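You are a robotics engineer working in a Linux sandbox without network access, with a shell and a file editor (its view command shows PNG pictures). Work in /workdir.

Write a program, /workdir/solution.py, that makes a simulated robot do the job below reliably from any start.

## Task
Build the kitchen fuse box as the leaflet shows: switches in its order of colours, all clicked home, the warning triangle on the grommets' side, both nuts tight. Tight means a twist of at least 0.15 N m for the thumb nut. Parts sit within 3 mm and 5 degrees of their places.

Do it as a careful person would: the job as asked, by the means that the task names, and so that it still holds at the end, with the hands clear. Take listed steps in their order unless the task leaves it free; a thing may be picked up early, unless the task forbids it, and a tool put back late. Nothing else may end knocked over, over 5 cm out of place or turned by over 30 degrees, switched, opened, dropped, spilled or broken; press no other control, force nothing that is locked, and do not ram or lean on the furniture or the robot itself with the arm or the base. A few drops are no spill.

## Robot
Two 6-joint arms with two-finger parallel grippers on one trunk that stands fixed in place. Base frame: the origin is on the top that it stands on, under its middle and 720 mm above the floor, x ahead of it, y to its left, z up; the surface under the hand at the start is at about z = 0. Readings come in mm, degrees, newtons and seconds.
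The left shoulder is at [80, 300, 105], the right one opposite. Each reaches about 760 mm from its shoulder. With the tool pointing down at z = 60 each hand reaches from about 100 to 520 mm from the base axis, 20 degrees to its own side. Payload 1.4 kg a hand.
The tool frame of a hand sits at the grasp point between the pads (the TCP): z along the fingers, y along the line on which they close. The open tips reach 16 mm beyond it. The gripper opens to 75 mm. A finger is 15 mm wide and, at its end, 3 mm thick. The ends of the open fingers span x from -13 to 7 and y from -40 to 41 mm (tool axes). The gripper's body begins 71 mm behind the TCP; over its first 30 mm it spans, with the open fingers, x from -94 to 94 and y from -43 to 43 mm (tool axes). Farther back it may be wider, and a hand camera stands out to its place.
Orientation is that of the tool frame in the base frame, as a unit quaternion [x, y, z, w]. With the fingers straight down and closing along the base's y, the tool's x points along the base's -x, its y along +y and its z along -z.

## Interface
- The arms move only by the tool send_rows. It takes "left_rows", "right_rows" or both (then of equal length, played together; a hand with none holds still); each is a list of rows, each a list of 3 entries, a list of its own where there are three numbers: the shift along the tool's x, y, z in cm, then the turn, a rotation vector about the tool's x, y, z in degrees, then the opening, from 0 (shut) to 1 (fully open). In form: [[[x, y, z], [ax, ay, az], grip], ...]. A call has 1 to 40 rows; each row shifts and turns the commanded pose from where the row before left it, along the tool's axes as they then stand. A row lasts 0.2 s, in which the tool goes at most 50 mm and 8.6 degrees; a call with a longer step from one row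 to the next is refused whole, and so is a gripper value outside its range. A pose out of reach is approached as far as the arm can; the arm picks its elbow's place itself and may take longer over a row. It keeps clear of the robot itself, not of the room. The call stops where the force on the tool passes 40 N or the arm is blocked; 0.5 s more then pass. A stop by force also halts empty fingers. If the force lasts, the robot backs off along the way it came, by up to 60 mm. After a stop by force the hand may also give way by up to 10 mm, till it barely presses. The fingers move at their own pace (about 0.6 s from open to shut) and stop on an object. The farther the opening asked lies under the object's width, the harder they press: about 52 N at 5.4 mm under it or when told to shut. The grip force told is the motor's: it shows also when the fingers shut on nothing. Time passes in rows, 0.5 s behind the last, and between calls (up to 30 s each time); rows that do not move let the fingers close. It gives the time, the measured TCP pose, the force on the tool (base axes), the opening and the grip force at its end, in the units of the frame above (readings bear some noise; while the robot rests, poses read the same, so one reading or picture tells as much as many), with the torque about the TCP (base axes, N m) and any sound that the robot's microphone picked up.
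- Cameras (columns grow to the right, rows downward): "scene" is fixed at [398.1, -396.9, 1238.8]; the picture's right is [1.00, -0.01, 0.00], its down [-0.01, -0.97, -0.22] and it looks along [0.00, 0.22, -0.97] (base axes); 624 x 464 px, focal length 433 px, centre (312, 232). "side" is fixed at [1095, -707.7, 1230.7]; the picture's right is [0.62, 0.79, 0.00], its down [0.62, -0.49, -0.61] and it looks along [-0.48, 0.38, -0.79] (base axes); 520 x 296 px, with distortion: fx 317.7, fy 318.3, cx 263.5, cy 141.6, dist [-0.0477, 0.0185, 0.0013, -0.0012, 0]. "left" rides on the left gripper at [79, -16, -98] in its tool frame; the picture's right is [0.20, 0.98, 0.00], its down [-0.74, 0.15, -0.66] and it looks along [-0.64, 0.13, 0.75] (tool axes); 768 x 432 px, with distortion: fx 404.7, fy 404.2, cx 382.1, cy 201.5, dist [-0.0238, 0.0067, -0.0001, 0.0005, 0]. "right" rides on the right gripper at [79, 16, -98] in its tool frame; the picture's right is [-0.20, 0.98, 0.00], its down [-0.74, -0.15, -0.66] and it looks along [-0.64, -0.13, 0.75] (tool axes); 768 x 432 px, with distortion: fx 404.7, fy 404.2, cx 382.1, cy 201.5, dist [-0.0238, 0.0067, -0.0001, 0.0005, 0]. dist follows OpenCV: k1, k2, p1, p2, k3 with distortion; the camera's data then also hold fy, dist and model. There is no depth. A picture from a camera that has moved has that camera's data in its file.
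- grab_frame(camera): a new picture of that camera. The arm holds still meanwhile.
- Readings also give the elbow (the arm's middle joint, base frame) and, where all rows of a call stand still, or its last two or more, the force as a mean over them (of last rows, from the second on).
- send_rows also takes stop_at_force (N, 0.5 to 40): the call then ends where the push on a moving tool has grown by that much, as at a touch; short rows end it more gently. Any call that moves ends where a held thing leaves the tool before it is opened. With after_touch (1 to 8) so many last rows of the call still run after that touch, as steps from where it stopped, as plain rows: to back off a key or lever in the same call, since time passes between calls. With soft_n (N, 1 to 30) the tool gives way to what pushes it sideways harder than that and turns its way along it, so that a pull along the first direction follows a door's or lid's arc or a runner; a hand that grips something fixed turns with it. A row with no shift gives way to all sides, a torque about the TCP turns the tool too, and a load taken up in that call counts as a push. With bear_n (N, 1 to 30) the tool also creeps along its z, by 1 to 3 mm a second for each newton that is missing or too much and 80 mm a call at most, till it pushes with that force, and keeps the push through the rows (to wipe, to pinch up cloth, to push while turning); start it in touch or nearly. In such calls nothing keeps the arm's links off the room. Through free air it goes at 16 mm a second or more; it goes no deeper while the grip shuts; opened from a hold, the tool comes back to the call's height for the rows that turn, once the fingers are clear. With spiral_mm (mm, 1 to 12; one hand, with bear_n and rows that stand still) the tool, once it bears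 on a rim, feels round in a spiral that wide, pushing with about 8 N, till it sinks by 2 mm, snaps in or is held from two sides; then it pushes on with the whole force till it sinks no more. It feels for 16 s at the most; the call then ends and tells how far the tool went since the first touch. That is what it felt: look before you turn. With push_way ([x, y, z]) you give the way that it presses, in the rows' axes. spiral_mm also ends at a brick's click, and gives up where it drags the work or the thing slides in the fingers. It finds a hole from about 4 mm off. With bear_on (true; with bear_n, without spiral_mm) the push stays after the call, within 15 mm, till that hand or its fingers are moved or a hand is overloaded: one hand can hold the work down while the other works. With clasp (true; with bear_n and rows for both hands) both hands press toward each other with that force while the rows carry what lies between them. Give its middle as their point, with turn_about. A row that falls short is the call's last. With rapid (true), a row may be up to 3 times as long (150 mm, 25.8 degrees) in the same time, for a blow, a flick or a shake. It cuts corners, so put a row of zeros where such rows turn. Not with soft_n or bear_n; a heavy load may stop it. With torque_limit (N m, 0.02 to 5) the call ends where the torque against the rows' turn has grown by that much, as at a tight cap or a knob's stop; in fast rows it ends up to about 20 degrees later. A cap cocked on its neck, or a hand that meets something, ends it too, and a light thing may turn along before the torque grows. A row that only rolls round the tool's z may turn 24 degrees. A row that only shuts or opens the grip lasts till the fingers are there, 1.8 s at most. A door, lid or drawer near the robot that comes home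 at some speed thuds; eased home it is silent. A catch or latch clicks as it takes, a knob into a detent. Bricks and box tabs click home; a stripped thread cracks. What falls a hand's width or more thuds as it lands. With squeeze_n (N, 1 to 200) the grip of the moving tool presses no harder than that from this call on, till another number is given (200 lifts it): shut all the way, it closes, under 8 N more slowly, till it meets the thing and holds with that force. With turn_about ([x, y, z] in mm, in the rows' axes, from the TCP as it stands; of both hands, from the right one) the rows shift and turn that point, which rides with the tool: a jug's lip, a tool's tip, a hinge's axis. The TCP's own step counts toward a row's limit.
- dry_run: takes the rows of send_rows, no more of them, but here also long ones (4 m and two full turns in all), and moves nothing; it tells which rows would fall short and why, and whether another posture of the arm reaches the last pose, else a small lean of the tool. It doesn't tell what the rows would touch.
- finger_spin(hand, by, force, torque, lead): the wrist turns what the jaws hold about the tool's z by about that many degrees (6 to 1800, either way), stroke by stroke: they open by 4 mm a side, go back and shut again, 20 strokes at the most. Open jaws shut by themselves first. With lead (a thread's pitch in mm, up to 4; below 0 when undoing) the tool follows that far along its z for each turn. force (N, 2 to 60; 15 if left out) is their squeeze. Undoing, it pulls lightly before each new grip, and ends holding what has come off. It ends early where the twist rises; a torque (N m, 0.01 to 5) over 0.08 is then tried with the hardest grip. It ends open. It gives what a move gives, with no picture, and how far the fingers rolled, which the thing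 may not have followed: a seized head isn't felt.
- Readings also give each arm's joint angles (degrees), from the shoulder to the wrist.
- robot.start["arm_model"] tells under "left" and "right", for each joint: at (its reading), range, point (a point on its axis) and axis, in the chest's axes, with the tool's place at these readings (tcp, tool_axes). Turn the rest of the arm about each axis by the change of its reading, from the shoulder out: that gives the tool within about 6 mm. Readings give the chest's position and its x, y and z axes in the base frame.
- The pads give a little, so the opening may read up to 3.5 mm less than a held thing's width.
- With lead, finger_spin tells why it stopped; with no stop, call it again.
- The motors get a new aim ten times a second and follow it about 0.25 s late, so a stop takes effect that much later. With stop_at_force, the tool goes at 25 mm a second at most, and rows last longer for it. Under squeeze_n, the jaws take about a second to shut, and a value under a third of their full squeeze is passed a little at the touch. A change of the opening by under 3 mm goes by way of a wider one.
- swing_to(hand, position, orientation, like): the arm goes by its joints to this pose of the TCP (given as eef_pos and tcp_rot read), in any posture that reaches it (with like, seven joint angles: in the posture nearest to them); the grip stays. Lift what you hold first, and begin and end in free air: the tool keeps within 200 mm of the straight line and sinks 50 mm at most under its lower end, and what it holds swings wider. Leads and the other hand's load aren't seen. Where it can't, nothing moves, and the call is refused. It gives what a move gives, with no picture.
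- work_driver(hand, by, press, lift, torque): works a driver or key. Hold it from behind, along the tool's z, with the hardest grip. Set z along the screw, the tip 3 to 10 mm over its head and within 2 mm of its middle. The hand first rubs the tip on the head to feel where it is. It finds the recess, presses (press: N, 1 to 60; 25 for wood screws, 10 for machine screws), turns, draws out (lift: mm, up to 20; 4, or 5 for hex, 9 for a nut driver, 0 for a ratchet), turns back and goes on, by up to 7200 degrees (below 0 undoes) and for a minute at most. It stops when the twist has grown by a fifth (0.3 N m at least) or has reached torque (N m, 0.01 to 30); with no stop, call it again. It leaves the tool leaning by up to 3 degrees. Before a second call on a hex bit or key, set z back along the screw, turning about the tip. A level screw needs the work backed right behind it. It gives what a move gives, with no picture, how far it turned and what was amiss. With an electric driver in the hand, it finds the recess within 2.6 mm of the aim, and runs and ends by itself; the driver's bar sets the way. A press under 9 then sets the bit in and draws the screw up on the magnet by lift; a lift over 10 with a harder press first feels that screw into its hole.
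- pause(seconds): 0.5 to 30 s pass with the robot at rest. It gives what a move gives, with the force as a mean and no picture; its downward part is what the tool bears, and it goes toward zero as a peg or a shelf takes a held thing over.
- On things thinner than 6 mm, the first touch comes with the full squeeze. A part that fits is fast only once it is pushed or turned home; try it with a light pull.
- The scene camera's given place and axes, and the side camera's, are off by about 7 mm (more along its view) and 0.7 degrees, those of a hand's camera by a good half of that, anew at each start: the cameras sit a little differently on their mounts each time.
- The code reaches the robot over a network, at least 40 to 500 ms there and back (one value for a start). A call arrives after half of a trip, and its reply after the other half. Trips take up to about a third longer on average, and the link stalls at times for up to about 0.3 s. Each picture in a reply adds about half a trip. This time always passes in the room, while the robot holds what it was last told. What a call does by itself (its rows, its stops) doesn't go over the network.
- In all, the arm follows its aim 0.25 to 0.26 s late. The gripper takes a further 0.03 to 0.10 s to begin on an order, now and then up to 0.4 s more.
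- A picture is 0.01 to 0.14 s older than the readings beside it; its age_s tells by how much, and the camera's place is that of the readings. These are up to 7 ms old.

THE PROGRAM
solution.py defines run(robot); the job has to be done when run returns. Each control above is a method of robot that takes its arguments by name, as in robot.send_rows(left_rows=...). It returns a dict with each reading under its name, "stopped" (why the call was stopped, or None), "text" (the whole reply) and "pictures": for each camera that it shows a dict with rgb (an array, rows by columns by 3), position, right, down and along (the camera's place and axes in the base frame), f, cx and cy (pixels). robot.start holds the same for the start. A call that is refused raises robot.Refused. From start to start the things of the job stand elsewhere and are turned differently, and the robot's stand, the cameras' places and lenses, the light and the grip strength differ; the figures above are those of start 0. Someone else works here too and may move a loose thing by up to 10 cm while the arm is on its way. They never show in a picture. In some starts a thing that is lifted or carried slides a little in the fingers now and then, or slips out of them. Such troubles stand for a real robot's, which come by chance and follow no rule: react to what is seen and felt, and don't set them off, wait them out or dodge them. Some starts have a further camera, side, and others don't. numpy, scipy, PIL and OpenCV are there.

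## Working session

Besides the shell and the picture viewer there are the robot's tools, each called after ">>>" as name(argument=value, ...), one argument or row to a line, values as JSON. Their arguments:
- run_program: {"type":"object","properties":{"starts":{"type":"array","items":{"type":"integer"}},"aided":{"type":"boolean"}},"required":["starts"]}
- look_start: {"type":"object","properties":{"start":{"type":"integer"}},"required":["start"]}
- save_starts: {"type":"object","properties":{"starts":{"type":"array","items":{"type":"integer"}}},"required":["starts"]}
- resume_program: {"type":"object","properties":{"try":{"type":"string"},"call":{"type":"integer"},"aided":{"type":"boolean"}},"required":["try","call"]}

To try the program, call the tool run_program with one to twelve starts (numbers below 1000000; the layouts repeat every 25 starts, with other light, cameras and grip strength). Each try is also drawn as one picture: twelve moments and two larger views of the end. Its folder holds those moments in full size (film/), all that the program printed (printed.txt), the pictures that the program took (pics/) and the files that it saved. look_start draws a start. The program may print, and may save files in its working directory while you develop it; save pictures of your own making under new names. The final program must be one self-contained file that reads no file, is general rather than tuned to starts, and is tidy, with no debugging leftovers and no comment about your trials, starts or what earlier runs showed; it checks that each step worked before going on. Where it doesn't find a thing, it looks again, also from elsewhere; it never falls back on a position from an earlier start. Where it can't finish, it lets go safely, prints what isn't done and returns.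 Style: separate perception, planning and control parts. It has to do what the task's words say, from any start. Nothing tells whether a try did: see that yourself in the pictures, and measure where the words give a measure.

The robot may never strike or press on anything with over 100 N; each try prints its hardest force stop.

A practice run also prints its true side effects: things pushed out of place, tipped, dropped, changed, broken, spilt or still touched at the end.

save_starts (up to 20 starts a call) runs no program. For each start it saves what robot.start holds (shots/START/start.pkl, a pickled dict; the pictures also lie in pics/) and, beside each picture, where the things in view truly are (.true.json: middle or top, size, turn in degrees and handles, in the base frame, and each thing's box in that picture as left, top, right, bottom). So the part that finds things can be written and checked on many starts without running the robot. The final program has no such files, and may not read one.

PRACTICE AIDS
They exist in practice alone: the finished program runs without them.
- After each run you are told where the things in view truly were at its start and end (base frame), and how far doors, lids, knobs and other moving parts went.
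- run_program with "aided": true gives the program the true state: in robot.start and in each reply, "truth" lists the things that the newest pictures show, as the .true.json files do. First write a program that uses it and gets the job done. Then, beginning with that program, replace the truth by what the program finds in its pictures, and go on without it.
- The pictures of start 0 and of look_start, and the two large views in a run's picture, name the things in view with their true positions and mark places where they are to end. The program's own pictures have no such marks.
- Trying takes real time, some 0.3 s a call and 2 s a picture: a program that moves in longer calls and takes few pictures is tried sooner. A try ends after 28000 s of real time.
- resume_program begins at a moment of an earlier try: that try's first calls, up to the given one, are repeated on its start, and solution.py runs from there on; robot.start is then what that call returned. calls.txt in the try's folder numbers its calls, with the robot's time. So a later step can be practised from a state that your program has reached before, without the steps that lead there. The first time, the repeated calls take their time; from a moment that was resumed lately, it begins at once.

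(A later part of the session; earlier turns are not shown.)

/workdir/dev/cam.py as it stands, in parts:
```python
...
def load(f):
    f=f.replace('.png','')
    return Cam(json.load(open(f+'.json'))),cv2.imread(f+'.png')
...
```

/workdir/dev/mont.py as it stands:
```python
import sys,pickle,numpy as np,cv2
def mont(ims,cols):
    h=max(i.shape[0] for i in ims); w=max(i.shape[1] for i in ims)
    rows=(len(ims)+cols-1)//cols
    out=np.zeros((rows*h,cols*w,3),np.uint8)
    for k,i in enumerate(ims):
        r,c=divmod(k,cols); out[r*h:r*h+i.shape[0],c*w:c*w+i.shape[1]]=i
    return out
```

```bash
cd /workdir; cat src/30_views.py src/35_fitting.py
```

```text
# ======================================================================================================
# Perception: pictures and the evidence in them
# ======================================================================================================


def tone(rgb):
    """Log brightness and two opponent colour values."""
    rgb = np.asarray(rgb, np.float32)
    level = rgb.mean(-1) + 8
    red, green, blue = rgb[..., 0], rgb[..., 1], rgb[..., 2]
    return np.stack([np.log(level), (red - green) / level, ((red + green) / 2 - blue) / level], -1)


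def colour_misfit(seen, expected):
    """Squared, normalised distance between tones, with room for shade."""
    strength = np.linalg.norm(expected[..., 1:], axis=-1)
    along = expected[..., 1:] / (strength[..., None] + 1e-6)
    change = seen[..., 1:] - expected[..., 1:]
    radial = (change * along).sum(-1)
    across = (change ** 2).sum(-1) - radial ** 2
    light = seen[..., 0] - expected[..., 0]
    return ((radial / (0.08 + 0.22 * strength)) ** 2 + across / (0.07 + 0.08 * strength) ** 2
            + (light / np.where(light < 0, 0.5, 0.35)) ** 2)


class View:
    """One picture with its lens, its camera's pose and its colours balanced."""

    def __init__(self, picture, gains=None):
        self.pose = frame([picture[k] for k in ('right', 'down', 'along')], picture['position'])
        self.focal = np.array([picture['f'], picture.get('fy', picture['f'])], float)
        self.centre = np.array([picture['cx'], picture['cy']], float)
        self.dist = np.array(picture.get('dist', [0] * 5), float)
        raw = np.asarray(picture['rgb'], np.float32)
        self.size = np.array(raw.shape[1::-1])
        self.gains = wood_gains(raw) if gains is None else gains
        self.rgb = raw * self.gains.astype(np.float32)

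    def pixels(self, points):
        """Pixel places of points given in the camera's frame."""
        depth = np.maximum(points[..., 2], 1.0)
        x, y = points[..., 0] / depth, points[..., 1] / depth
        k1, k2, p1, p2 = self.dist[:4]
        r2 = np.minimum(x * x + y * y, 3.0)
        radial = 1 + r2 * (k1 + k2 * r2)
        bent = [x * radial + 2 * p1 * x * y + p2 * (r2 + 2 * x * x), y * radial + p1 * (r2 + 2 * y * y) + 2 * p2 * x * y]
        return np.stack(bent, -1) * self.focal + self.centre

    def project(self, points):
        return self.pixels(apply(inverse(self.pose), points))

    def rays(self, pixels):
        matrix = np.array([[self.focal[0], 0, self.centre[0]], [0, self.focal[1], self.centre[1]], [0, 0, 1]])
        flat = cv2.undistortPoints(np.array(pixels, float).reshape(-1, 1, 2), matrix, self.dist).reshape(-1, 2)
        return unit(np.c_[flat, np.ones(len(flat))]) @ self.pose[:3, :3].T

    def on_level(self, pixels, height):
        """Where the rays through the pixels meet a level plane."""
        rays = self.rays(pixels)
        return self.pose[:3, 3] + rays * (height - self.pose[2, 3]) / np.minimum(rays[:, 2:], -0.02)

    def inside(self, pixels, margin=2):
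        return ((pixels >= margin) & (pixels <= self.size - 1 - margin)).all(-1)

    def sample(self, pixels):
        """Colours at an array of rows by columns of pixel places."""
        return cv2.remap(self.rgb, pixels.astype(np.float32), None, cv2.INTER_LINEAR, borderMode=cv2.BORDER_REPLICATE)


def wood_gains(rgb):
    """Factors for the colour channels that give the table its usual colour."""
    colours = cv2.blur(rgb, (5, 5))[::4, ::4].reshape(-1, 3)
    tones = tone(colours)
    wooden = (tones[:, 1] > 0.1) & (tones[:, 1] < 0.45) & (tones[:, 2] > 0.17) & (tones[:, 2] < 0.65) & (tones[:, 0] > 3.8)
    if wooden.sum() < 50:
        return np.ones(3)
    return np.array(WOOD) / np.median(colours[wooden], 0)


class Thing:
    """A shape at a pose."""

    def __init__(self, shape, pose, name=''):
        self.shape, self.pose, self.name = shape, pose, name

    @property
    def middle(self):
        return apply(self.pose, self.shape.middle)


def cast(things, origin, rays):
    """Distance, colour, face normal and index of the thing that each ray meets; the table is index -1."""
    depth = np.where(rays[:, 2] < -1e-3, -(origin[2] + 8) / np.minimum(rays[:, 2], -1e-3), 1e5)
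    colour = np.tile(np.array(WOOD, float), (len(rays), 1))
    normal = np.tile([0.0, 0.0, 1.0], (len(rays), 1))
    owner = np.full(len(rays), -1)
    for index, thing in enumerate(things):
        offset = thing.middle - origin
        which = np.flatnonzero(offset @ offset - np.maximum(rays @ offset, 0) ** 2 < thing.shape.radius ** 2)
        if not len(which):
            continue
        reach, face = thing.shape.cast(apply(inverse(thing.pose), origin), rays[which] @ thing.pose[:3, :3])
        hit = reach < depth[which]
        which, face = which[hit], face[hit]
        depth[which], colour[which], owner[which] = reach[hit], thing.shape.colours[face], index
        normal[which] = thing.shape.normals[face] @ thing.pose[:3, :3].T
    return depth, colour, normal, owner


def shaded(colour, normal):
    return colour * ([0.78, 0.75, 0.72] + np.abs(normal[:, 2:]) * [0.22, 0.25, 0.28])


class Outline:
    """The visible edge points of a thing, and how well the picture fits each at offsets across the edge."""

    def __init__(self, view, thing, others, reach, limit=450):
        origin = view.pose[:3, 3]
        points, directions, first, second, smooth = thing.shape.edges
        toward = apply(inverse(thing.pose), origin) - points
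        facing = np.array([(first * toward).sum(1) > 0, (second * toward).sum(1) > 0])
        keep = np.where(smooth, facing[0] != facing[1], facing.any(0))
        placed = apply(thing.pose, points)
        directions = directions @ thing.pose[:3, :3].T
        rays = unit(placed - origin)
        sideways = np.cross(rays, directions)
        keep &= view.inside(view.project(placed), 4) & (rays @ view.pose[:3, 2] > 0.3)
        keep &= np.linalg.norm(sideways, axis=1) > 0.25
        index = np.flatnonzero(keep)
        if len(index) > 2 * limit:
            index = index[np.linspace(0, len(index) - 1, 2 * limit).astype(int)]
        rays, sideways = rays[index], unit(sideways[index]) / view.focal[0]
        distance = np.linalg.norm(placed[index] - origin, axis=1)
        fan = np.concatenate([unit(rays + k * sideways) for k in (0, -1.3, 1.3, -3.5, 3.5)])
        depth, colour, normal, owner = (a.reshape(5, len(index), *a.shape[1:]) for a in cast([thing] + others, origin, fan))
        jump = np.abs(depth[1] - depth[2]) > 5 * distance / view.focal[0] + 4
        contrast = np.abs(colour[1] - colour[2]).max(1) > 15
        crease = (normal[1] * normal[2]).sum(1) < 0.8
        covered = ((owner > 0) & (depth < distance - 8)).any(0)
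        keep = (depth[0] > distance - 0.4) & ~covered & (jump | contrast | crease) & (owner[1:3] == 0).any(0)
        self.index = index[keep]
        self.points = points[self.index]
        self.weight = np.where(contrast, 1.0, 0.4)[keep]
        self.sides = [tone(shaded(colour[k][keep], normal[k][keep])) for k in (1, 2)]
        self.pixels = view.project(placed[self.index])
        tangent = unit(view.project(placed[self.index] + 0.1 * directions[self.index]) - self.pixels)
        self.normals = np.c_[-tangent[:, 1], tangent[:, 0]]
        beside = view.project(origin + 100 * (rays + sideways)[keep]) - self.pixels
        self.normals *= np.sign((self.normals * beside).sum(1))[:, None]
        self.reach = int(reach)
        if len(self.index):
            self._measure(view, tangent)

    def __len__(self):
        return len(self.index)

    def _measure(self, view, tangent):
        offsets = np.arange(-self.reach - 3, self.reach + 4)
        line = self.pixels[:, None] + offsets[None, :, None] * self.normals[:, None]
        profile = sum(view.sample(line + k * tangent[:, None]) for k in (-1.5, 0, 1.5)) / 3
        slope = np.linalg.norm(profile[:, 3:-1] - profile[:, 1:-3], axis=2)
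        left, here, right = slope[:, :-2], slope[:, 1:-1], slope[:, 2:]
        before, after = tone(profile[:, 1:-5]), tone(profile[:, 5:-1])
        strength = here / (profile[:, 3:-3].mean(2) + 60)
        fit = strength ** 2 / (strength ** 2 + 0.1 ** 2)
        for seen, expected in zip((before, after), self.sides):
            fit *= 0.25 + 0.75 * np.exp(-colour_misfit(seen, expected[:, None]) / 6)
        step = (after - before) - (self.sides[1] - self.sides[0])[:, None]
        size = np.abs(self.sides[1] - self.sides[0])[:, None]
        fit *= 0.1 + 0.9 * np.exp(-((step / ([0.3, 0.1, 0.15] + 0.45 * size)) ** 2).sum(2) / 2)
        peak = (here >= left) & (here > right) & view.inside(line[:, 3:-3])
        self.fit = np.where(peak, fit, 0)
        self.offsets = offsets[3:-3] + np.clip(0.5 * (right - left) / np.maximum(2 * here - left - right, 1e-6), -0.5, 0.5)

    def misses(self, view, pose):
        """How far the edge points lie along their normals from where they were, given a pose in the camera's frame."""
        return ((view.pixels(apply(pose, self.points)) - self.pixels) * self.normals).sum(1)

    def slopes(self, view, pose):
        """Change of those offsets with a twist of the thing in its own frame."""
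        seen = apply(pose, self.points)
        pull = self.normals * view.focal / seen[:, 2:]
        pull = np.c_[pull, -(pull * seen[:, :2]).sum(1) / seen[:, 2]] @ pose[:3, :3]
        return np.c_[pull, np.cross(self.points, pull)]

    def match(self, misses, spread):
        """For each point the way to the edge that fits best, and the trust in it."""
        way = self.offsets - misses[:, None]
        chance = self.fit * np.exp(-0.5 * (way / spread) ** 2)
        best = chance.argmax(1)
        rows = np.arange(len(best))
        top = chance[rows, best]
        return way[rows, best], self.weight * top / (chance.sum(1) + 0.15)

    def support(self, misses, spread=1.2):
        """Share of the outline that the picture bears out."""
        chance = (self.fit * np.exp(-0.5 * ((self.offsets - misses[:, None]) / spread) ** 2)).max(1)
        return float(self.weight @ np.minimum(chance / 0.4, 1) / self.weight.sum())


def likeness(tones, colour):
    """How much tones look like a colour, from 0 to 1."""
    return np.exp(-colour_misfit(tones, tone(np.array(colour) * [0.9, 0.88, 0.87])) / 4)


def template_search(view, shape, rests, centre, radius, screens, count=4):
    """Poses on the table near a centre at which the shape's colours fit the picture best, as (score, pose).

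    The rests are the poses about the origin to try; the screens are things that may hide the shape.
    """
    origin = view.pose[:3, 3]
    placed = [apply(rest, shape.corners) for rest in rests]
    level = float(np.mean([p[:, 2].min() + p[:, 2].max() for p in placed]) / 2)
    pitch = max(shape.radius / 22, np.linalg.norm(np.r_[centre, level] - origin) / view.focal[0])
    corners = np.vstack(placed) + np.r_[centre, 0] - origin
    shadow = origin[:2] + corners[:, :2] * (level - origin[2]) / np.minimum(corners[:, 2:], -20) - centre
    half = int(min(np.abs(shadow).max(), 3 * shape.radius) / pitch) + 4
    span = int(radius / pitch) + 1

    def grid(cells):
        steps = np.arange(-cells, cells + 1) * pitch
        return np.stack(np.meshgrid(steps + centre[0], steps + centre[1], [level]), -1)[:, :, 0]

    ground = grid(half + span)
    pixels = view.project(ground)
    tones = tone(view.sample(pixels))
    rays = unit(ground - origin).reshape(-1, 3)
    depth, _, _, owner = cast(screens, origin, rays)
    hidden = (owner >= 0) & (depth < np.linalg.norm(ground - origin, axis=2).ravel())
    shown = view.inside(pixels) & ~hidden.reshape(ground.shape[:2]) & ((ground - origin) @ view.pose[:3, 2] > 20)
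    colours, labels = np.unique(shape.colours, axis=0, return_inverse=True)
    wood = likeness(tones, WOOD)
    likes = [likeness(tones, colour) for colour in colours]
    maps = [np.where(shown, like / (like + wood + 0.03), 0.3).astype(np.float32) for like in likes]
    rays = unit(grid(half) - origin).reshape(-1, 3)
    results = []
    for rest in rests:
        pose = shift(*centre) @ rest
        depth, face = shape.cast(apply(inverse(pose), origin), rays @ pose[:3, :3])
        label = np.where(np.isfinite(depth), labels[face], -1).reshape(2 * half + 1, -1)
        areas = np.bincount(label[label >= 0], minlength=len(colours))
        body = (label >= 0).astype(np.uint8)
        ring = (cv2.dilate(body, np.ones((7, 7))) - body).astype(np.float32)
        shares = np.sqrt(areas) / np.sqrt(areas).sum()
        score = 0
        for index in np.flatnonzero(areas):
            mask = ((label == index) * shares[index] / areas[index]).astype(np.float32)
            if index == areas.argmax():
                mask -= 0.4 * ring / ring.sum()
            score = score + cv2.matchTemplate(maps[index], mask, cv2.TM_CCORR)
        row, column = np.unravel_index(score.argmax(), score.shape)
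        results.append((float(score.max()), shift((column - span) * pitch, (row - span) * pitch) @ pose))
    best = []
    for score, pose in sorted(results, key=lambda result: -result[0]):
        if all(gap(pose, other)[0] > shape.radius / 4 or gap(pose, other)[1] > 16 for _, other in best):
            best.append((score, pose))
    return best[:count]

# ======================================================================================================
# Perception: fitting shapes to pictures
# ======================================================================================================


class Fit:
    """A thing's pose as a picture shows it: the twist from the expected pose, and how sure that is."""

    def __init__(self, twist, information, support, cover, size):
        self.twist, self.information, self.support, self.cover, self.size = twist, information, support, cover, size

    @property
    def good(self):
        return self.size >= 20 and self.support > 0.3 and self.cover > 0.5 and self.support + self.cover > 1.05

    def __repr__(self):
        return f'edges {self.support:.2f} of {self.size}, colours {self.cover:.2f}'


NO_FIT = Fit(np.zeros(6), np.zeros((6, 6)), 0.0, 0.0, 0)


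def colour_cover(view, thing, others):
    """Share of the thing's visible faces that show its colours, small faces counting for more."""
    pixels = view.project(apply(thing.pose, thing.shape.corners))
    low, high = np.maximum(pixels.min(0), 2), np.minimum(pixels.max(0), view.size - 3)
    if (high <= low).any():
        return 0.0
    step = max(1.0, np.sqrt(np.prod(high - low) / 1500))
    grid = np.stack(np.meshgrid(np.arange(low[0], high[0], step), np.arange(low[1], high[1], step)), -1)
    _, colour, normal, owner = cast([thing] + others, view.pose[:3, 3], view.rays(grid))
    own = owner == 0
    if own.sum() < 10:
        return 0.0
    seen = tone(view.sample(grid)).reshape(-1, 3)[own]
    misfit = colour_misfit(seen, tone(shaded(colour[own], normal[own])))
    agrees = np.exp(-(misfit / 10) ** 2) * np.where(colour_misfit(seen, tone(WOOD)) + 1 < misfit, 0.2, 1)
    labels = np.unique(colour[own], axis=0, return_inverse=True)[1]
    weights = np.bincount(labels)[labels] ** -0.5
    return float(weights @ agrees / weights.sum())


def descend(view, outline, relative, twist, stiffness, spreads):
    """Gauss-Newton steps toward the edges in the picture, held back by a prior on the twist."""
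    worth = 40 / (40 + len(outline)) / 0.5 ** 2
    for spread in spreads:
        pose = relative @ from_twist(twist)
        way, trust = outline.match(outline.misses(view, pose), spread)
        slopes = outline.slopes(view, pose)
        weighted = slopes * (trust * worth / spread ** 2)[:, None]
        information = weighted.T @ slopes
        twist = twist + np.linalg.solve(information + stiffness, weighted.T @ way - stiffness @ twist)
    return twist, information


def align(view, thing, others, prior, within=14.0):
    """Fits a thing to a picture. The prior is the covariance of its twist; within bounds the search, in pixels."""
    relative = inverse(view.pose) @ thing.pose
    stiffness = np.linalg.inv(prior)
    outline = Outline(view, thing, others, 4, 120)
    if len(outline) < 10:
        return NO_FIT
    slopes = outline.slopes(view, relative)
    search = np.linalg.inv(stiffness + slopes.T @ slopes / len(outline) / within ** 2)
    blur = float(np.sqrt(np.mean(((slopes @ search) * slopes).sum(1))))
    twist = np.zeros(6)
    if blur > 0.8:
        outline = Outline(view, thing, others, min(3 * blur + 4, 36), 150)
        slopes = outline.slopes(view, relative)
        coarse = float(np.clip(blur / 3, 1.2, 3))
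        kernel = np.exp(-0.5 * ((outline.offsets[:, None] - np.arange(-outline.reach, outline.reach + 1)[:, None]) / coarse) ** 2)
        table = np.minimum((outline.fit[:, None] * kernel).max(2), 0.5) * outline.weight[:, None]
        table[:, [0, -1]] = 0
        draws = np.random.default_rng(0).normal(size=(3000, 6)) * np.linspace(0, 1.5, 3000)[:, None]
        twists = draws @ np.linalg.cholesky(search).T
        misses = twists @ slopes.T
        cells = np.clip(np.rint(misses).astype(int) + outline.reach, 0, 2 * outline.reach)
        scores = table[np.arange(len(outline)), cells].sum(1) / outline.weight.sum() - 0.001 * (draws ** 2).sum(1)
        results = []
        for _ in range(5):
            best = scores.argmax()
            scores[np.sqrt(((misses - misses[best]) ** 2).mean(1)) < coarse] = -1
            twist = descend(view, outline, relative, twists[best], stiffness, coarse * np.array([1.3, 1, 1, 0.7]))[0]
            twist = descend(view, outline, relative, twist, stiffness, (1.2, 1))[0]
            support = outline.support(outline.misses(view, relative @ from_twist(twist)))
            results.append((support - 0.004 * twist @ stiffness @ twist, twist))
        twist = max(results, key=lambda result: result[0])[1]
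    outline = Outline(view, Thing(thing.shape, thing.pose @ from_twist(twist)), others, 5)
    if len(outline) < 10:
        return NO_FIT
    twist, information = descend(view, outline, relative, twist, stiffness, (1.6, 1.2, 1, 1))
    support = outline.support(outline.misses(view, relative @ from_twist(twist)))
    cover = colour_cover(view, Thing(thing.shape, thing.pose @ from_twist(twist)), others)
    return Fit(twist, information, support, cover, len(outline))


def spreads(across, up, tilt, yaw):
    """Standard deviations of a twist, from mm and degrees."""
    return np.r_[across, across, up, np.radians([tilt, tilt, yaw])]


class Belief:
    """Joint uncertainty of all estimates: a Kalman filter over blocks of six numbers.

    Each block has an owner with a method correct(change) that holds the estimate itself.
    """

    def __init__(self):
        self.covariance = np.zeros((0, 0))
        self.slots = {}

    def reset(self, owner, covariance):
        """Makes the owner's error independent of all others."""
        if owner not in self.slots:
            self.slots[owner] = slice(len(self.covariance), len(self.covariance) + 6)
            self.covariance = np.pad(self.covariance, (0, 6))
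        self.fade(owner, np.zeros(6))
        self.loosen(owner, covariance)

    def fade(self, owner, factors):
        slot = self.slots[owner]
        self.covariance[slot] *= factors[:, None]
        self.covariance[:, slot] *= factors

    def loosen(self, owner, covariance):
        """Adds a covariance matrix, or independent standard deviations."""
        slot = self.slots[owner]
        self.covariance[slot, slot] += covariance if np.ndim(covariance) == 2 else np.diag(np.square(covariance))

    def matrix(self, terms):
        result = np.zeros((6, len(self.covariance)))
        for owner, factor in terms:
            result[:, self.slots[owner]] += factor
        return result

    def spread(self, terms):
        """Covariance of a sum of (owner, matrix) terms."""
        matrix = self.matrix(terms)
        return matrix @ self.covariance @ matrix.T

    def rewrite(self, owner, terms):
        """Makes the owner's error the given sum of errors, as when a part changes hands."""
        change = np.eye(len(self.covariance))
        change[self.slots[owner]] = self.matrix(terms)
        self.covariance = change @ self.covariance @ change.T

    def update(self, terms, prior, fit):
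        """Takes in a fit of the twist that the terms describe."""
        link = self.covariance @ self.matrix(terms).T
        change = link @ np.linalg.solve(prior, fit.twist)
        self.covariance -= link @ fit.information @ np.linalg.solve(np.eye(6) + prior @ fit.information, link.T)
        self.covariance = (self.covariance + self.covariance.T) / 2
        for owner, slot in self.slots.items():
            owner.correct(change[slot])


class Numbers:
    """Six estimated numbers."""

    def __init__(self, belief, spread, value=0.0):
        self.value = np.zeros(6) + value
        belief.reset(self, np.array(spread, float))

    def correct(self, change):
        self.value += change


class Link:
    """An estimated pose, relative to the room, to a hand or to another link."""

    def __init__(self, belief, local, spread, parent=None):
        self.local, self.parent = local, parent
        belief.reset(self, spread)

    def correct(self, change):
        self.local = self.local @ from_twist(change)

    @property
    def pose(self):
        return self.local if self.parent is None else self.parent.pose @ self.local

    def terms(self):
        """The error of the pose, as a twist in its own frame, in terms of the estimates' errors."""
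        inherited = [] if self.parent is None else carried(self.parent.terms(), self.local)
        return inherited + [(self, np.eye(6))]


def carried(terms, relative, sign=1):
    """The same twist, in a frame that lies at a relative pose."""
    return [(owner, sign * adjoint(inverse(relative)) @ factor) for owner, factor in terms]


class Hand:
    """Where a tool truly is, given its arm's joint readings and what the pictures have taught."""

    SLACK = np.array([0.06, 0.06, 0.08, 0.12, 0.12, 0.12])

    def __init__(self, belief, start, side):
        self.belief, self.side = belief, side
        self.model = Kinematics(start, side)
        self.joints = self.model.home.copy()
        self.opening = start[side + '_grip_width']
        self.offset = Numbers(belief, [1.5, 1.5, 2, 2.5, 2.5, 3])
        self.sag = Numbers(belief, [0.001, 0.07, 0.07, 0.25, 0.25, 0.001])
        self.slack = Numbers(belief, self.SLACK)
        mount = inverse(self.model.tool) @ View(start['pictures'][side]).pose
        self.camera = Link(belief, mount, spreads(2.5, 3, 0.4, 0.4), self)

    def error(self, joints):
        return self.offset.value + self.slack.value + self.sag.value * self.model.weight(joints)

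    @property
    def pose(self):
        return self.model.forward(self.joints + self.error(self.joints))

    @property
    def shape(self):
        return hand_shape(round(self.opening, 1))

    def terms(self):
        jacobian = self.model.jacobian(self.joints + self.error(self.joints))
        return [(self.offset, jacobian), (self.slack, jacobian), (self.sag, jacobian * self.model.weight(self.joints))]

    def readings_for(self, pose):
        """The joint readings at which the tool truly has a pose."""
        joints = self.model.solve(pose)
        return joints - self.error(joints - self.offset.value)

    def moved_to(self, joints):
        """Takes in new readings; the farther a joint has turned, the less its slack is known."""
        kept = np.exp(-np.abs(joints - self.joints) / 12)
        self.slack.value *= kept
        self.belief.fade(self.slack, kept)
        self.belief.loosen(self.slack, self.SLACK * np.sqrt(1 - kept ** 2))
        self.joints = joints
```

```bash
cd /workdir; cat src/50_arm.py dev/x_rec.py dev/x_h.py dev/x1.py dev/env.py dev/build.sh
```

```text
# ======================================================================================================
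# Control: one arm
# ======================================================================================================


class Trouble(Exception):
    """A step did not go as planned."""


class Friction:
    """Learns how far each joint's aim has to lead it, by direction and load."""

    def __init__(self):
        self.factors = np.array([[0, -0.1, -0.1, -0.05, 0, 0], [0.52, 0.95, 1.05, 1.3, 1.12, 0.8],
                                 [0, -0.04, 0, 0, 0, 0], [0, 0.1, 0.1, 0.3, 0, 0]]).T
        self.covariance = np.tile(np.diag([0.2, 0.25, 0.05, 0.05]) ** 2, (6, 1, 1))

    @staticmethod
    def features(directions, weight):
        load = weight - [0, 4.2, 5.2, 0.2, 0, 0]
        return np.stack([np.ones(6), directions, load, directions * load], 1)

    def lead(self, directions, weight):
        return (self.features(directions, weight) * self.factors).sum(1)

    def learn(self, directions, weight, lags):
        self.covariance += np.diag([0.035, 0.025, 0, 0]) ** 2
        for joint, features in enumerate(self.features(directions, weight)):
            if directions[joint]:
                link = self.covariance[joint] @ features
                gain = link / (features @ link + 0.18 ** 2)
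                self.factors[joint] += gain * np.clip(lags[joint] - features @ self.factors[joint], -0.6, 0.6)
                self.covariance[joint] -= np.outer(gain, link)


class Arm:
    """Moves one arm by its joints, making up for their friction and their softness."""

    STIFFNESS = np.array([80.0, 80.0, 80.0, 10.0, 10.0, 10.0])
    JUMP = np.array([0.09, 0.17, 0.17, 0.14, 0.12, 0.15])

    def __init__(self, robot, hand):
        self.robot, self.hand, self.side, self.model = robot, hand, hand.side, hand.model
        self.aim = self.model.tool.copy()
        self.grip = 1.0
        self.friction = Friction()
        self.reply = robot.start

    def read(self, reply):
        """Takes in a reply's readings; the tool's position refines the rounded joint angles."""
        self.reply = reply
        joints = np.array(reply[self.side + '_joint angles'])[self.model.USED]
        tool = self.model.forward(joints)
        jacobian = tool[:3, :3] @ self.model.jacobian(joints)[:3]
        miss = np.array(reply[self.side + '_eef_pos']) - tool[:3, 3]
        self.hand.moved_to(joints + jacobian.T @ np.linalg.solve(jacobian @ jacobian.T + 6 * np.eye(3), miss))
        self.hand.opening = reply[self.side + '_grip_width']
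        if 'commanded pose is now the measured one' in reply['text']:
            self.aim = self.model.forward(self.hand.joints)

    def rows(self, postures, start):
        """Rows that take the commanded pose through the postures."""
        rows = []
        for pose in self.model.forward(np.clip(postures, *(self.model.limits + [0.7, -0.7]).T)):
            count = int(max(gap(start, pose)[0] / 48, gap(start, pose)[1] / 8.4)) + 1
            for remaining in range(count, 0, -1):
                step = to_twist(inverse(start) @ pose) / remaining
                rows.append([(step[:3] / 10).tolist(), np.degrees(step[3:]).tolist(), float(self.grip)])
                start = start @ from_twist(step)
        return rows

    def send(self, postures, **options):
        rows = self.rows(postures, self.aim)
        for first in range(0, len(rows), 40):
            batch = rows[first:first + 40]
            reply = self.robot.send_rows(**{self.side + '_rows': batch}, **options)
            for move, rotation, _ in batch:
                self.aim = self.aim @ from_twist(np.r_[np.array(move) * 10, np.radians(rotation)])
            self.read(reply)
            if reply['stopped']:
                return False
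        return True

    def lead(self, joints, directions=0.0):
        return self.friction.lead(np.zeros(6) + directions, self.model.weight(joints))

    def follow(self, postures, learn=True):
        """Goes through the postures and comes to rest at the last, with no pull left on the joints."""
        path = np.vstack([self.hand.joints, postures])
        directions = np.clip(np.diff(path, axis=0) / 0.03, -1, 1)
        aims = [joints + self.lead(joints, way) for joints, way in zip(path[1:], directions)]
        first = path[0] + self.lead(path[0], 0.8 * directions[0])
        done = self.send([first] + aims + [aims[-1]] * 3 + [path[-1] + self.lead(path[-1])])
        if done and learn:
            run = path[-1] - path[max(0, len(path) - 5)]
            sure = (np.abs(run) > 0.5) & (run * directions[-1] >= np.abs(run))
            self.friction.learn(np.where(sure, directions[-1], 0), self.model.weight(path[-1]), aims[-1] - self.hand.joints)
        return done

    def line(self, joints, pace=1.0):
        """Postures on the straight way through joint space, easing in and out."""
        start = self.hand.joints
        distance, angle = gap(*self.model.forward([start, joints]))
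        count = int(max(distance / 30, angle / 5.5, np.abs(joints - start).max() / 5.5) / pace) + 1
        return start + np.linspace(0, 1, count + 1)[1:, None] * (joints - start)

    def straight(self, pose, step=12.0):
        """Moves the tool along a straight line to where it truly has the pose."""
        start = self.hand.pose
        count = int(max(gap(start, pose)[0] / step, gap(start, pose)[1] / step * 4)) + 1
        twist = to_twist(inverse(start) @ pose)
        return self.follow([self.hand.readings_for(start @ from_twist(twist * (k + 1) / count)) for k in range(count)])

    def settle(self, pose, point, tolerance, tries=10):
        """Nudges the tool to a pose with as few joints as will do, since each moves in small jumps.

        What counts is the error at a point of the tool's frame; the tolerance is a twist in the room's axes.
        """
        subsets = np.array(list(itertools.product([False, True], repeat=6))[1:])
        for attempt in range(tries + 1):
            here = self.hand.pose @ shift(*point)
            scale = np.kron(np.eye(2), here[:3, :3]) / tolerance[:, None]
            error = scale @ to_twist(inverse(here) @ pose @ shift(*point))
            if np.abs(error).max() < 1 + 0.05 * attempt or attempt == tries:
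                return float(np.abs(error).max())
            jacobian = scale @ adjoint(shift(*np.negative(point))) @ self.model.jacobian(self.hand.joints)
            options = []
            for subset in subsets:
                step = np.zeros(6)
                step[subset] = np.linalg.lstsq(jacobian[:, subset], error, rcond=None)[0]
                step = np.sign(step) * np.maximum(np.abs(step), 1.3 * self.JUMP)
                options.append((((error - jacobian @ step) ** 2).sum() + ((jacobian * self.JUMP * subset) ** 2).sum(), step))
            step = min(options, key=lambda option: option[0])[1]
            start = self.hand.joints
            aim = start + step + self.lead(start, np.sign(step))
            kick = np.sign(step) * np.maximum(0.45 - np.abs(step), 0)
            self.send([aim + kick, aim, aim, start + step + self.lead(start)])

    def push(self, joints, force, point):
        """What to add to the aim of the joints so that a point of the tool pushes with a force (room's axes)."""
        tool = self.model.forward(joints + self.hand.error(joints))
        force = tool[:3, :3].T @ force
        torques = np.degrees(self.model.jacobian(joints)).T @ np.r_[force, np.cross(point, force)] / 1000
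        return np.degrees(torques / self.STIFFNESS)

    def set_grip(self, opening, **options):
        self.grip = float(np.clip(opening / 75.3, 0, 1))
        self.read(self.robot.send_rows(**{self.side + '_rows': [[[0, 0, 0], [0, 0, 0], self.grip]]}, **options))

import pickle, time
np.set_printoptions(precision=2,suppress=True,linewidth=200)
class Rec:
    def __init__(s,r): s.r=r; s.start=r.start; s.Refused=r.Refused; s.log=[('start',{},r.start,None)]; s.tag=None
    def __getattr__(s,n):
        f=getattr(s.r,n)
        def call(**k):
            o=f(**k); s.log.append((n,k,o,s.tag)); return o
        return call
    def save(s): pickle.dump(s.log,open('log.pkl','wb'))
DOWN=turn('y',180)
def aimed(hand,target,dist,azim,tilt,side=0):
    """tool pose so that the camera looks at target"""
    R=turn('z',azim)@turn('y',-tilt)@DOWN@turn('x',side)
    cam=R@hand.camera.local
    ray=cam[:3,:3]@unit([0,-0.25,1])
    R[:3,3]=np.array(target)-ray*dist-cam[:3,3]
    return R

def fmt(t): return np.round(np.array(t)*[1,1,1,57.3,57.3,57.3],2)
class Part(Link):
    def __init__(s,b,name,shape,pose,sp,parent=None): Link.__init__(s,b,pose,sp,parent); s.name=name; s.shape=shape
    @property
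    def middle(s): return apply(s.pose,s.shape.middle)
class X:
    def __init__(s,robot,side='right'):
        s.r=Rec(robot); s.b=Belief(); s.hand=Hand(s.b,robot.start,side); s.arm=Arm(s.r,s.hand); s.parts=[]; s.side=side; s.n=0
    def go(s,T,pace=1):
        q=s.hand.readings_for(T); assert s.hand.model.leeway(q)>2,(q,T)
        ok=s.arm.follow(s.arm.line(q,pace)); assert ok,s.arm.reply['text']
        assert 'out of reach' not in s.arm.reply['text'],s.arm.reply['text']
    def view(s):
        v=View(s.r.grab_frame(camera=s.side)['pictures'][s.side]); v.pose=s.hand.camera.pose; return v
    def others(s,p): return [Thing(s.hand.shape,s.hand.pose)]+[Thing(o.shape,o.pose) for o in s.parts if o is not p]
    def fit(s,v,p,within=14):
        v.pose=s.hand.camera.pose
        terms=p.terms()+carried(s.hand.camera.terms(),inverse(v.pose)@p.pose,-1); S=s.b.spread(terms)+np.diag(spreads(.1,.1,.05,.05)**2)
        g=align(v,Thing(p.shape,p.pose),s.others(p),S,within)
        if g.good: s.b.update(terms,S,g)
        v.pose=s.hand.camera.pose
        print('  fit',p.name,g,fmt(g.twist),'' if g.good else 'BAD'); return g
    def fingers(s,v):
        terms=carried(s.hand.camera.terms()[-1:],inverse(s.hand.camera.local),-1); S=s.b.spread(terms)+np.diag(spreads(.15,.15,.05,.05)**2)
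        f=align(v,Thing(s.hand.shape,s.hand.pose),[],S)
        if f.good: s.b.update(terms,S,f)
        v.pose=s.hand.camera.pose
    def find(s,v,name,shape,xy,rests=None,rad=40):
        r=template_search(v,shape,rests or [turn('z',a) for a in range(0,360,10)],np.array(xy,float),rad,s.others(None))
        p=Part(s.b,name,shape,r[0][1],spreads(10,.2,.2,8)); s.parts.append(p); s.fit(v,p,6); print(name,p.pose[:3,3],yaw_of(p.pose)); return p
    def calibrate(s):
        for i,T in enumerate([planar(330,-250,15,215)@turn('y',-22)@DOWN,planar(300,-240,50,160)@turn('y',-5)@DOWN,planar(340,-190,-20,170)@turn('y',-10)@DOWN,planar(350,-230,95,160)@turn('y',-8)@DOWN@turn('x',-12)]):
            s.go(T); v=s.view(); s.fingers(v)
            if i==0: s.box=s.find(v,'box',base_shape(),(322,-193),[turn('z',a) for a in range(-102,-77,3)],60); s.b.reset(s.box,spreads(10,.2,.1,3)) if 0 else None
            else: s.fit(v,s.box)
        print(s.hand.offset.value)
    def choose(s,options):
        return max(options,key=lambda o:min(s.hand.model.leeway(s.hand.readings_for(o[0])),6)+min(s.hand.model.leeway(s.hand.readings_for(o[1])),6)+.01*s.hand.model.leeway(s.hand.readings_for(o[1])))
    def pick(s,p,G,width,up=45,squeeze=200,look=True):
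        a=s.arm; a.grip=min(1,(width+16)/75.3)
        s.go(shift(z=up)@p.pose@G)
        if look: s.fit(s.view(),p)
        a.straight(shift(z=12)@p.pose@G); a.straight(p.pose@G,4); e=a.settle(p.pose@G,[0,0,12],spreads(.8,.8,1,1))
        print('at grasp',e,fmt(to_twist(inverse(p.pose@G)@s.hand.pose)))
        q=s.hand.joints; a.set_grip(0,squeeze_n=squeeze); print('width',s.hand.opening,a.reply[s.side+'_grasp_force'],s.hand.joints-q)
        d=to_twist(inverse(p.pose@G)@s.hand.pose); d[[1,3,5]]=0
        p.parent=s.hand; p.local=inverse(G@from_twist(d)); R=np.kron(np.eye(2),p.local[:3,:3].T)
        s.slipcov=adjoint(inverse(p.local))@np.diag(np.r_[1,.3,1,np.radians([.7,2,.7])]**2)@adjoint(inverse(p.local)).T
        s.b.reset(p,s.slipcov); a.straight(shift(z=up)@s.hand.pose)
    def hover(s,p,seat,h,tol=.5):
        for k in range(2):
            T=lambda:shift(z=h)@s.box.pose@seat@inverse(p.local)
            s.arm.straight(T(),6); v=s.view(); s.b.loosen(p,s.slipcov*.5); s.fit(v,s.box); s.fit(v,p)
        n=len(s.r.log); e=s.arm.settle(T(),p.local[:3,3],spreads(tol,1,.7,.7)); print('hover',e,len(s.r.log)-n,s.off(p,seat))
    def off(s,p,seat): return fmt(to_twist(inverse(s.box.pose@seat)@p.pose))
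    def say(s,tag,p,seat):
        rp=s.arm.reply; print(tag,s.off(p,seat),'F',rp[s.side+'_contact_force'],'w',s.hand.opening,rp['stopped'],{k:v for k,v in rp.items() if 'sound' in k or 'heard' in k or 'micro' in k},[l for l in rp['text'].split('\n') if ':' not in l or 'click' in l])
    def press(s,p,seat,forces,h0,dx=(0,0)):
        a=s.arm; T=lambda h:shift(z=h)@s.box.pose@shift(*dx)@seat@inverse(p.local)
        a.follow([s.hand.readings_for(T(h)) for h in np.linspace(h0,0,int(h0/2)+1)[1:]],learn=False); s.say('down',p,seat)
        for F in forces:
            h=s.off(p,seat)[2]; q=s.hand.readings_for(T(h-1)); c=q+a.push(q,np.array([0,0,-F]),p.local[:3,3])
            a.send([c+a.lead(q,k*.7) for k in(1,-1,1,-1,0)]); s.say(f'F={F}',p,seat)
        q=s.hand.joints; a.send([q+a.lead(q)]*2); s.say('off',p,seat)
    def release(s,p,width,up=40):
        s.arm.set_grip(width+6); p.local=inverse(s.box.pose)@p.pose; p.parent=s.box; s.b.reset(p,spreads(1,1,1,1))
        s.arm.straight(shift(z=up)@s.hand.pose,8); s.arm.set_grip(75); v=s.view(); s.fit(v,s.box); s.fit(v,p); print('placed',p.name,p.local[:3,3],yaw_of(p.local),p.local[:2,2]*57)
def grasp(x,y,tipz,yaw,pitch=0): return planar(x,y,yaw,tipz)@turn('y',-pitch)@DOWN@shift(z=-16)
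def run(robot):
    x=X(robot)
    try:
        x.calibrate(); a=x.arm
        x.go(planar(310,-340,-40,150)@DOWN); v=x.view()
        bar=x.find(v,'bar',bar_shape(DEEP_BLUE),(305,-387))
        seat=shift(*POCKETS[0],FLOOR)
        _,_,G,seat=x.choose([(bar.pose@grasp(0,0,8,y),x.box.pose@seat@turn('z',k)@grasp(0,0,8,y),grasp(0,0,8,y),seat@turn('z',k)) for y in(0,180) for k in(0,180)])
        x.pick(bar,G,14); x.go(shift(z=100)@x.hand.pose if 0 else shift(z=150-x.hand.pose[2,3])@x.hand.pose)
        x.go(planar(320,-200,60,160)@DOWN); x.go(shift(z=80)@x.box.pose@seat@G)
        x.hover(bar,seat,10); x.press(bar,seat,[3,6,10,15,20,25,30],10); x.release(bar,14,60)
        x.go(planar(300,-230,20,160)@DOWN);x.go(planar(260,-330,-60,120)@DOWN@turn('z',0)); x.go(planar(215,-330,-130,120)@DOWN); v=x.view()
        g=x.find(v,'grommet',grommet_shape(),(187,-358)); seat=shift(*NOTCHES[1],FLOOR)
        _,_,G,seat=x.choose([(g.pose@grasp(0,0,8,y),x.box.pose@seat@turn('z',k)@grasp(0,0,8,y),grasp(0,0,8,y),seat@turn('z',k)) for y in(0,180) for k in(0,180)])
        x.pick(g,G,13,60); x.go(shift(z=150-x.hand.pose[2,3])@x.hand.pose); x.go(shift(z=120)@x.box.pose@seat@G); x.go(shift(z=50)@x.box.pose@seat@G)
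        x.hover(g,seat,25); x.press(g,seat,[3,6,10,15,20,25,30],25); x.release(g,13,60)
        x.go(shift(z=150-x.hand.pose[2,3])@x.hand.pose)
        x.go(planar(290,-110,70,160)@turn('y',-10)@DOWN); v=x.view()
        k=x.find(v,'blue',switch_shape(BLUE),(298,-12)); seat=shift(27,0,FLOOR+1)
        _,_,G=x.choose([(k.pose@grasp(0,0,62,y,15)@shift(3),x.box.pose@seat@grasp(0,0,62,y,15),grasp(0,0,62,y,15)@shift(3)) for y in(0,180)])
        x.pick(k,G,45,45); x.go(shift(z=60)@x.box.pose@seat@G)
        x.hover(k,seat,11); x.press(k,seat,[3,6,10,15,20,25,30],11); x.release(k,45,40)
        x.go(planar(300,-230,40,160)@DOWN); v=x.view(); x.fit(v,x.box)
        for p in (bar,g,k): x.fit(v,p); print(p.name,p.local[:3,3])
    finally: x.r.save()
import sys,pickle,json,time,glob,os
sys.path.insert(0,'/workdir/dev')
for _f in sorted(glob.glob('/workdir/src/[0-9]*.py')): exec(compile(open(_f).read(),_f,'exec'))
from mont import mont
np.set_printoptions(precision=2,suppress=True,linewidth=200)
_s=open('/workdir/dev/core.py').read(); exec(_s[_s.index('def toview'):])
def start(s): return pickle.load(open(f'/workdir/shots/{s}/start.pkl','rb'))
def truth(s): return json.load(open(f'/workdir/shots/{s}/pics/000_scene.true.json'))['things']
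#!/bin/bash
# build.sh [extra files...] : concatenates the modules (and experiment files) into solution.py
cd /workdir; cat src/[0-9]*.py "$@" > solution.py; python3 -c "import ast;ast.parse(open('solution.py').read())" && wc -l solution.py
```

View /workdir/start0/pics/000_scene.png

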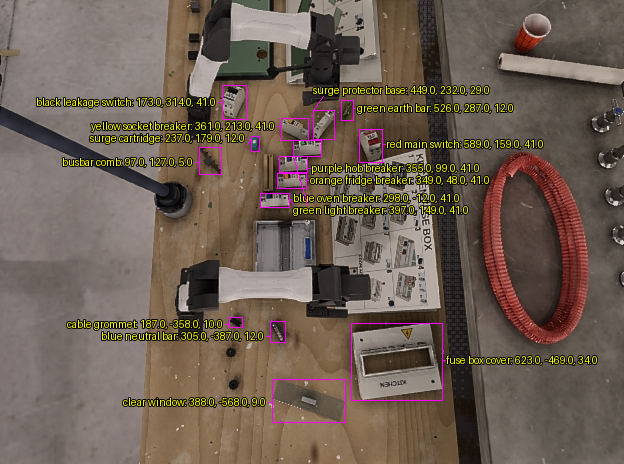

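```bash
cd /workdir; cat dev/core.py dev/show.py; ls view | head -50; python3 -c "
import json
for t in json.load(open('shots/0/pics/000_scene.true.json'))['things']: print(t)"
```

```text
import sys,pickle,json,time,glob,os
sys.path.insert(0,'/workdir/dev')
for _f in ['00_head','10_geometry']: exec(compile(open(f'/workdir/src/{_f}.py').read(),_f,'exec'))
exec(open('/workdir/dev/pmodels.py').read())
exec(compile(open('/workdir/src/30_views.py').read(),'30_views','exec'))
from mont import mont
np.set_printoptions(precision=2,suppress=True,linewidth=200)
def toview(f):
    c=f['true']
    return View(dict(position=c.c,right=c.R[0],down=c.R[1],along=c.R[2],f=c.K[0,0],fy=c.K[1,1],cx=c.K[0,2],cy=c.K[1,2],dist=c.d,rgb=f['rgb']))
def overlay(view,thing,others,n=400,pad=10,flip=True,o=None):
    o=o or Outline(view,thing,others,3)
    if not len(o): return np.zeros((n,n,3),np.uint8)
    lo,hi=o.pixels.min(0)-pad,o.pixels.max(0)+pad; s=n/(hi-lo).max(); c=(lo+hi)/2
    s=-s if flip else s
    M=np.array([[s,0,n/2-s*c[0]],[0,s,n/2-s*c[1]]])
    im=np.clip(cv2.warpAffine(view.rgb,M,(n,n),flags=cv2.INTER_CUBIC),0,255).astype(np.uint8)[:,:,::-1].copy()
    w,t=o.match(np.zeros(len(o)),1.2)
    for q,nn,tt,ww in zip((o.pixels-c)*s+n/2,o.normals,t/o.weight,o.weight):
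        d=np.array([nn[1],-nn[0]])*1.5
        cv2.line(im,tuple(((q-d)*16).astype(int)),tuple(((q+d)*16).astype(int)),(0,255,0) if tt>0.4 else (255,0,255),1,cv2.LINE_AA,4)
    return im
import sys,glob,cv2,os
sys.path.insert(0,os.path.dirname(__file__))
from mont import mont
# show.py out cols scale files...
out,cols,sc=sys.argv[1],int(sys.argv[2]),float(sys.argv[3])
ims=[]
for f in sys.argv[4:]:
    im=cv2.imread(f)
    if 'left' in f or 'right' in f: im=im[::-1,::-1].copy()
    im=cv2.resize(im,None,fx=sc,fy=sc,interpolation=cv2.INTER_CUBIC if sc>1 else cv2.INTER_AREA)
    cv2.putText(im,os.path.basename(f)[:-4],(5,18),0,0.6,(0,255,255),2); ims.append(im)
cv2.imwrite(out,mont(ims,cols))
a.png
b.png
c.png
s0.png
sc0.png
sc1.png
sc2.png
sc3.png
t1.png
t2.png
{'name': 'busbar comb', 'centre': [97.0, 127.0, 5.0], 'size': [106.0, 10.0, 26.0], 'yaw': -54.0, 'tilt': 90, 'foot_top_z': [0.0, 10.0], 'box': [199, 147, 221, 174]}
{'name': 'cable grommet', 'centre': [178.0, -248.0, 10.0], 'size': [32.0, 13.0, 20.0], 'yaw': 167.0, 'tilt': 0, 'foot_top_z': [0.0, 21.0]}
{'name': 'cable grommet', 'centre': [187.0, -358.0, 10.0], 'size': [32.0, 13.0, 20.0], 'yaw': -32.0, 'tilt': 0, 'foot_top_z': [0.0, 21.0], 'box': [229, 317, 242, 327]}
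{'name': 'fuse box cover', 'centre': [623.0, -469.0, 34.0], 'size': [210.0, 170.0, 68.0], 'yaw': -174.0, 'tilt': 0, 'foot_top_z': [0.0, 69.0], 'box': [351, 323, 442, 400]}
{'name': 'red main switch', 'centre': [589.0, 159.0, 41.0], 'size': [36.0, 82.0, 81.0], 'yaw': 19.0, 'tilt': 0, 'foot_top_z': [0.0, 81.0], 'box': [359, 129, 382, 162]}
{'name': 'surge protector base', 'centre': [449.0, 232.0, 29.0], 'size': [18.0, 82.0, 58.0], 'yaw': 143.0, 'tilt': 0, 'foot_top_z': [0.0, 58.0], 'box': [313, 110, 334, 139]}
{'name': 'black leakage switch', 'centre': [173.0, 314.0, 41.0], 'size': [36.0, 82.0, 81.0], 'yaw': 157.0, 'tilt': 0, 'foot_top_z': [0.0, 81.0], 'box': [222, 85, 246, 119]}
{'name': 'purple hob breaker', 'centre': [355.0, 99.0, 41.0], 'size': [18.0, 82.0, 81.0], 'yaw': -87.0, 'tilt': 0, 'foot_top_z': [0.0, 81.0], 'box': [279, 156, 307, 172]}
{'name': 'blue oven breaker', 'centre': [298.0, -12.0, 41.0], 'size': [18.0, 82.0, 81.0], 'yaw': -87.0, 'tilt': 0, 'foot_top_z': [0.0, 81.0], 'box': [260, 193, 289, 207]}
{'name': 'yellow socket breaker', 'centre': [361.0, 213.0, 41.0], 'size': [18.0, 82.0, 81.0], 'yaw': -119.0, 'tilt': 0, 'foot_top_z': [0.0, 81.0], 'box': [281, 118, 308, 140]}
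{'name': 'orange fridge breaker', 'centre': [349.0, 48.0, 41.0], 'size': [18.0, 82.0, 81.0], 'yaw': -86.0, 'tilt': 0, 'foot_top_z': [0.0, 81.0], 'box': [277, 173, 306, 188]}
{'name': 'green light breaker', 'centre': [397.0, 149.0, 41.0], 'size': [18.0, 82.0, 81.0], 'yaw': -86.0, 'tilt': 0, 'foot_top_z': [0.0, 81.0], 'box': [293, 140, 321, 156]}
{'name': 'surge cartridge', 'centre': [237.0, 179.0, 12.0], 'size': [17.0, 38.0, 24.0], 'yaw': 174.0, 'tilt': 0, 'foot_top_z': [0.0, 25.0], 'box': [251, 136, 259, 151]}
{'name': 'blue neutral bar', 'centre': [305.0, -387.0, 12.0], 'size': [60.0, 14.0, 23.0], 'yaw': -61.0, 'tilt': 0, 'foot_top_z': [0.0, 23.0], 'box': [270, 321, 285, 342]}
{'name': 'green earth bar', 'centre': [526.0, 287.0, 12.0], 'size': [60.0, 14.0, 23.0], 'yaw': -115.0, 'tilt': 0, 'foot_top_z': [0.0, 23.0], 'box': [341, 100, 353, 120]}
{'name': 'clear window', 'centre': [388.0, -568.0, 9.0], 'size': [189.0, 54.0, 18.0], 'yaw': -18.0, 'tilt': 0, 'foot_top_z': [0.0, 18.0], 'box': [272, 379, 345, 422]}
```

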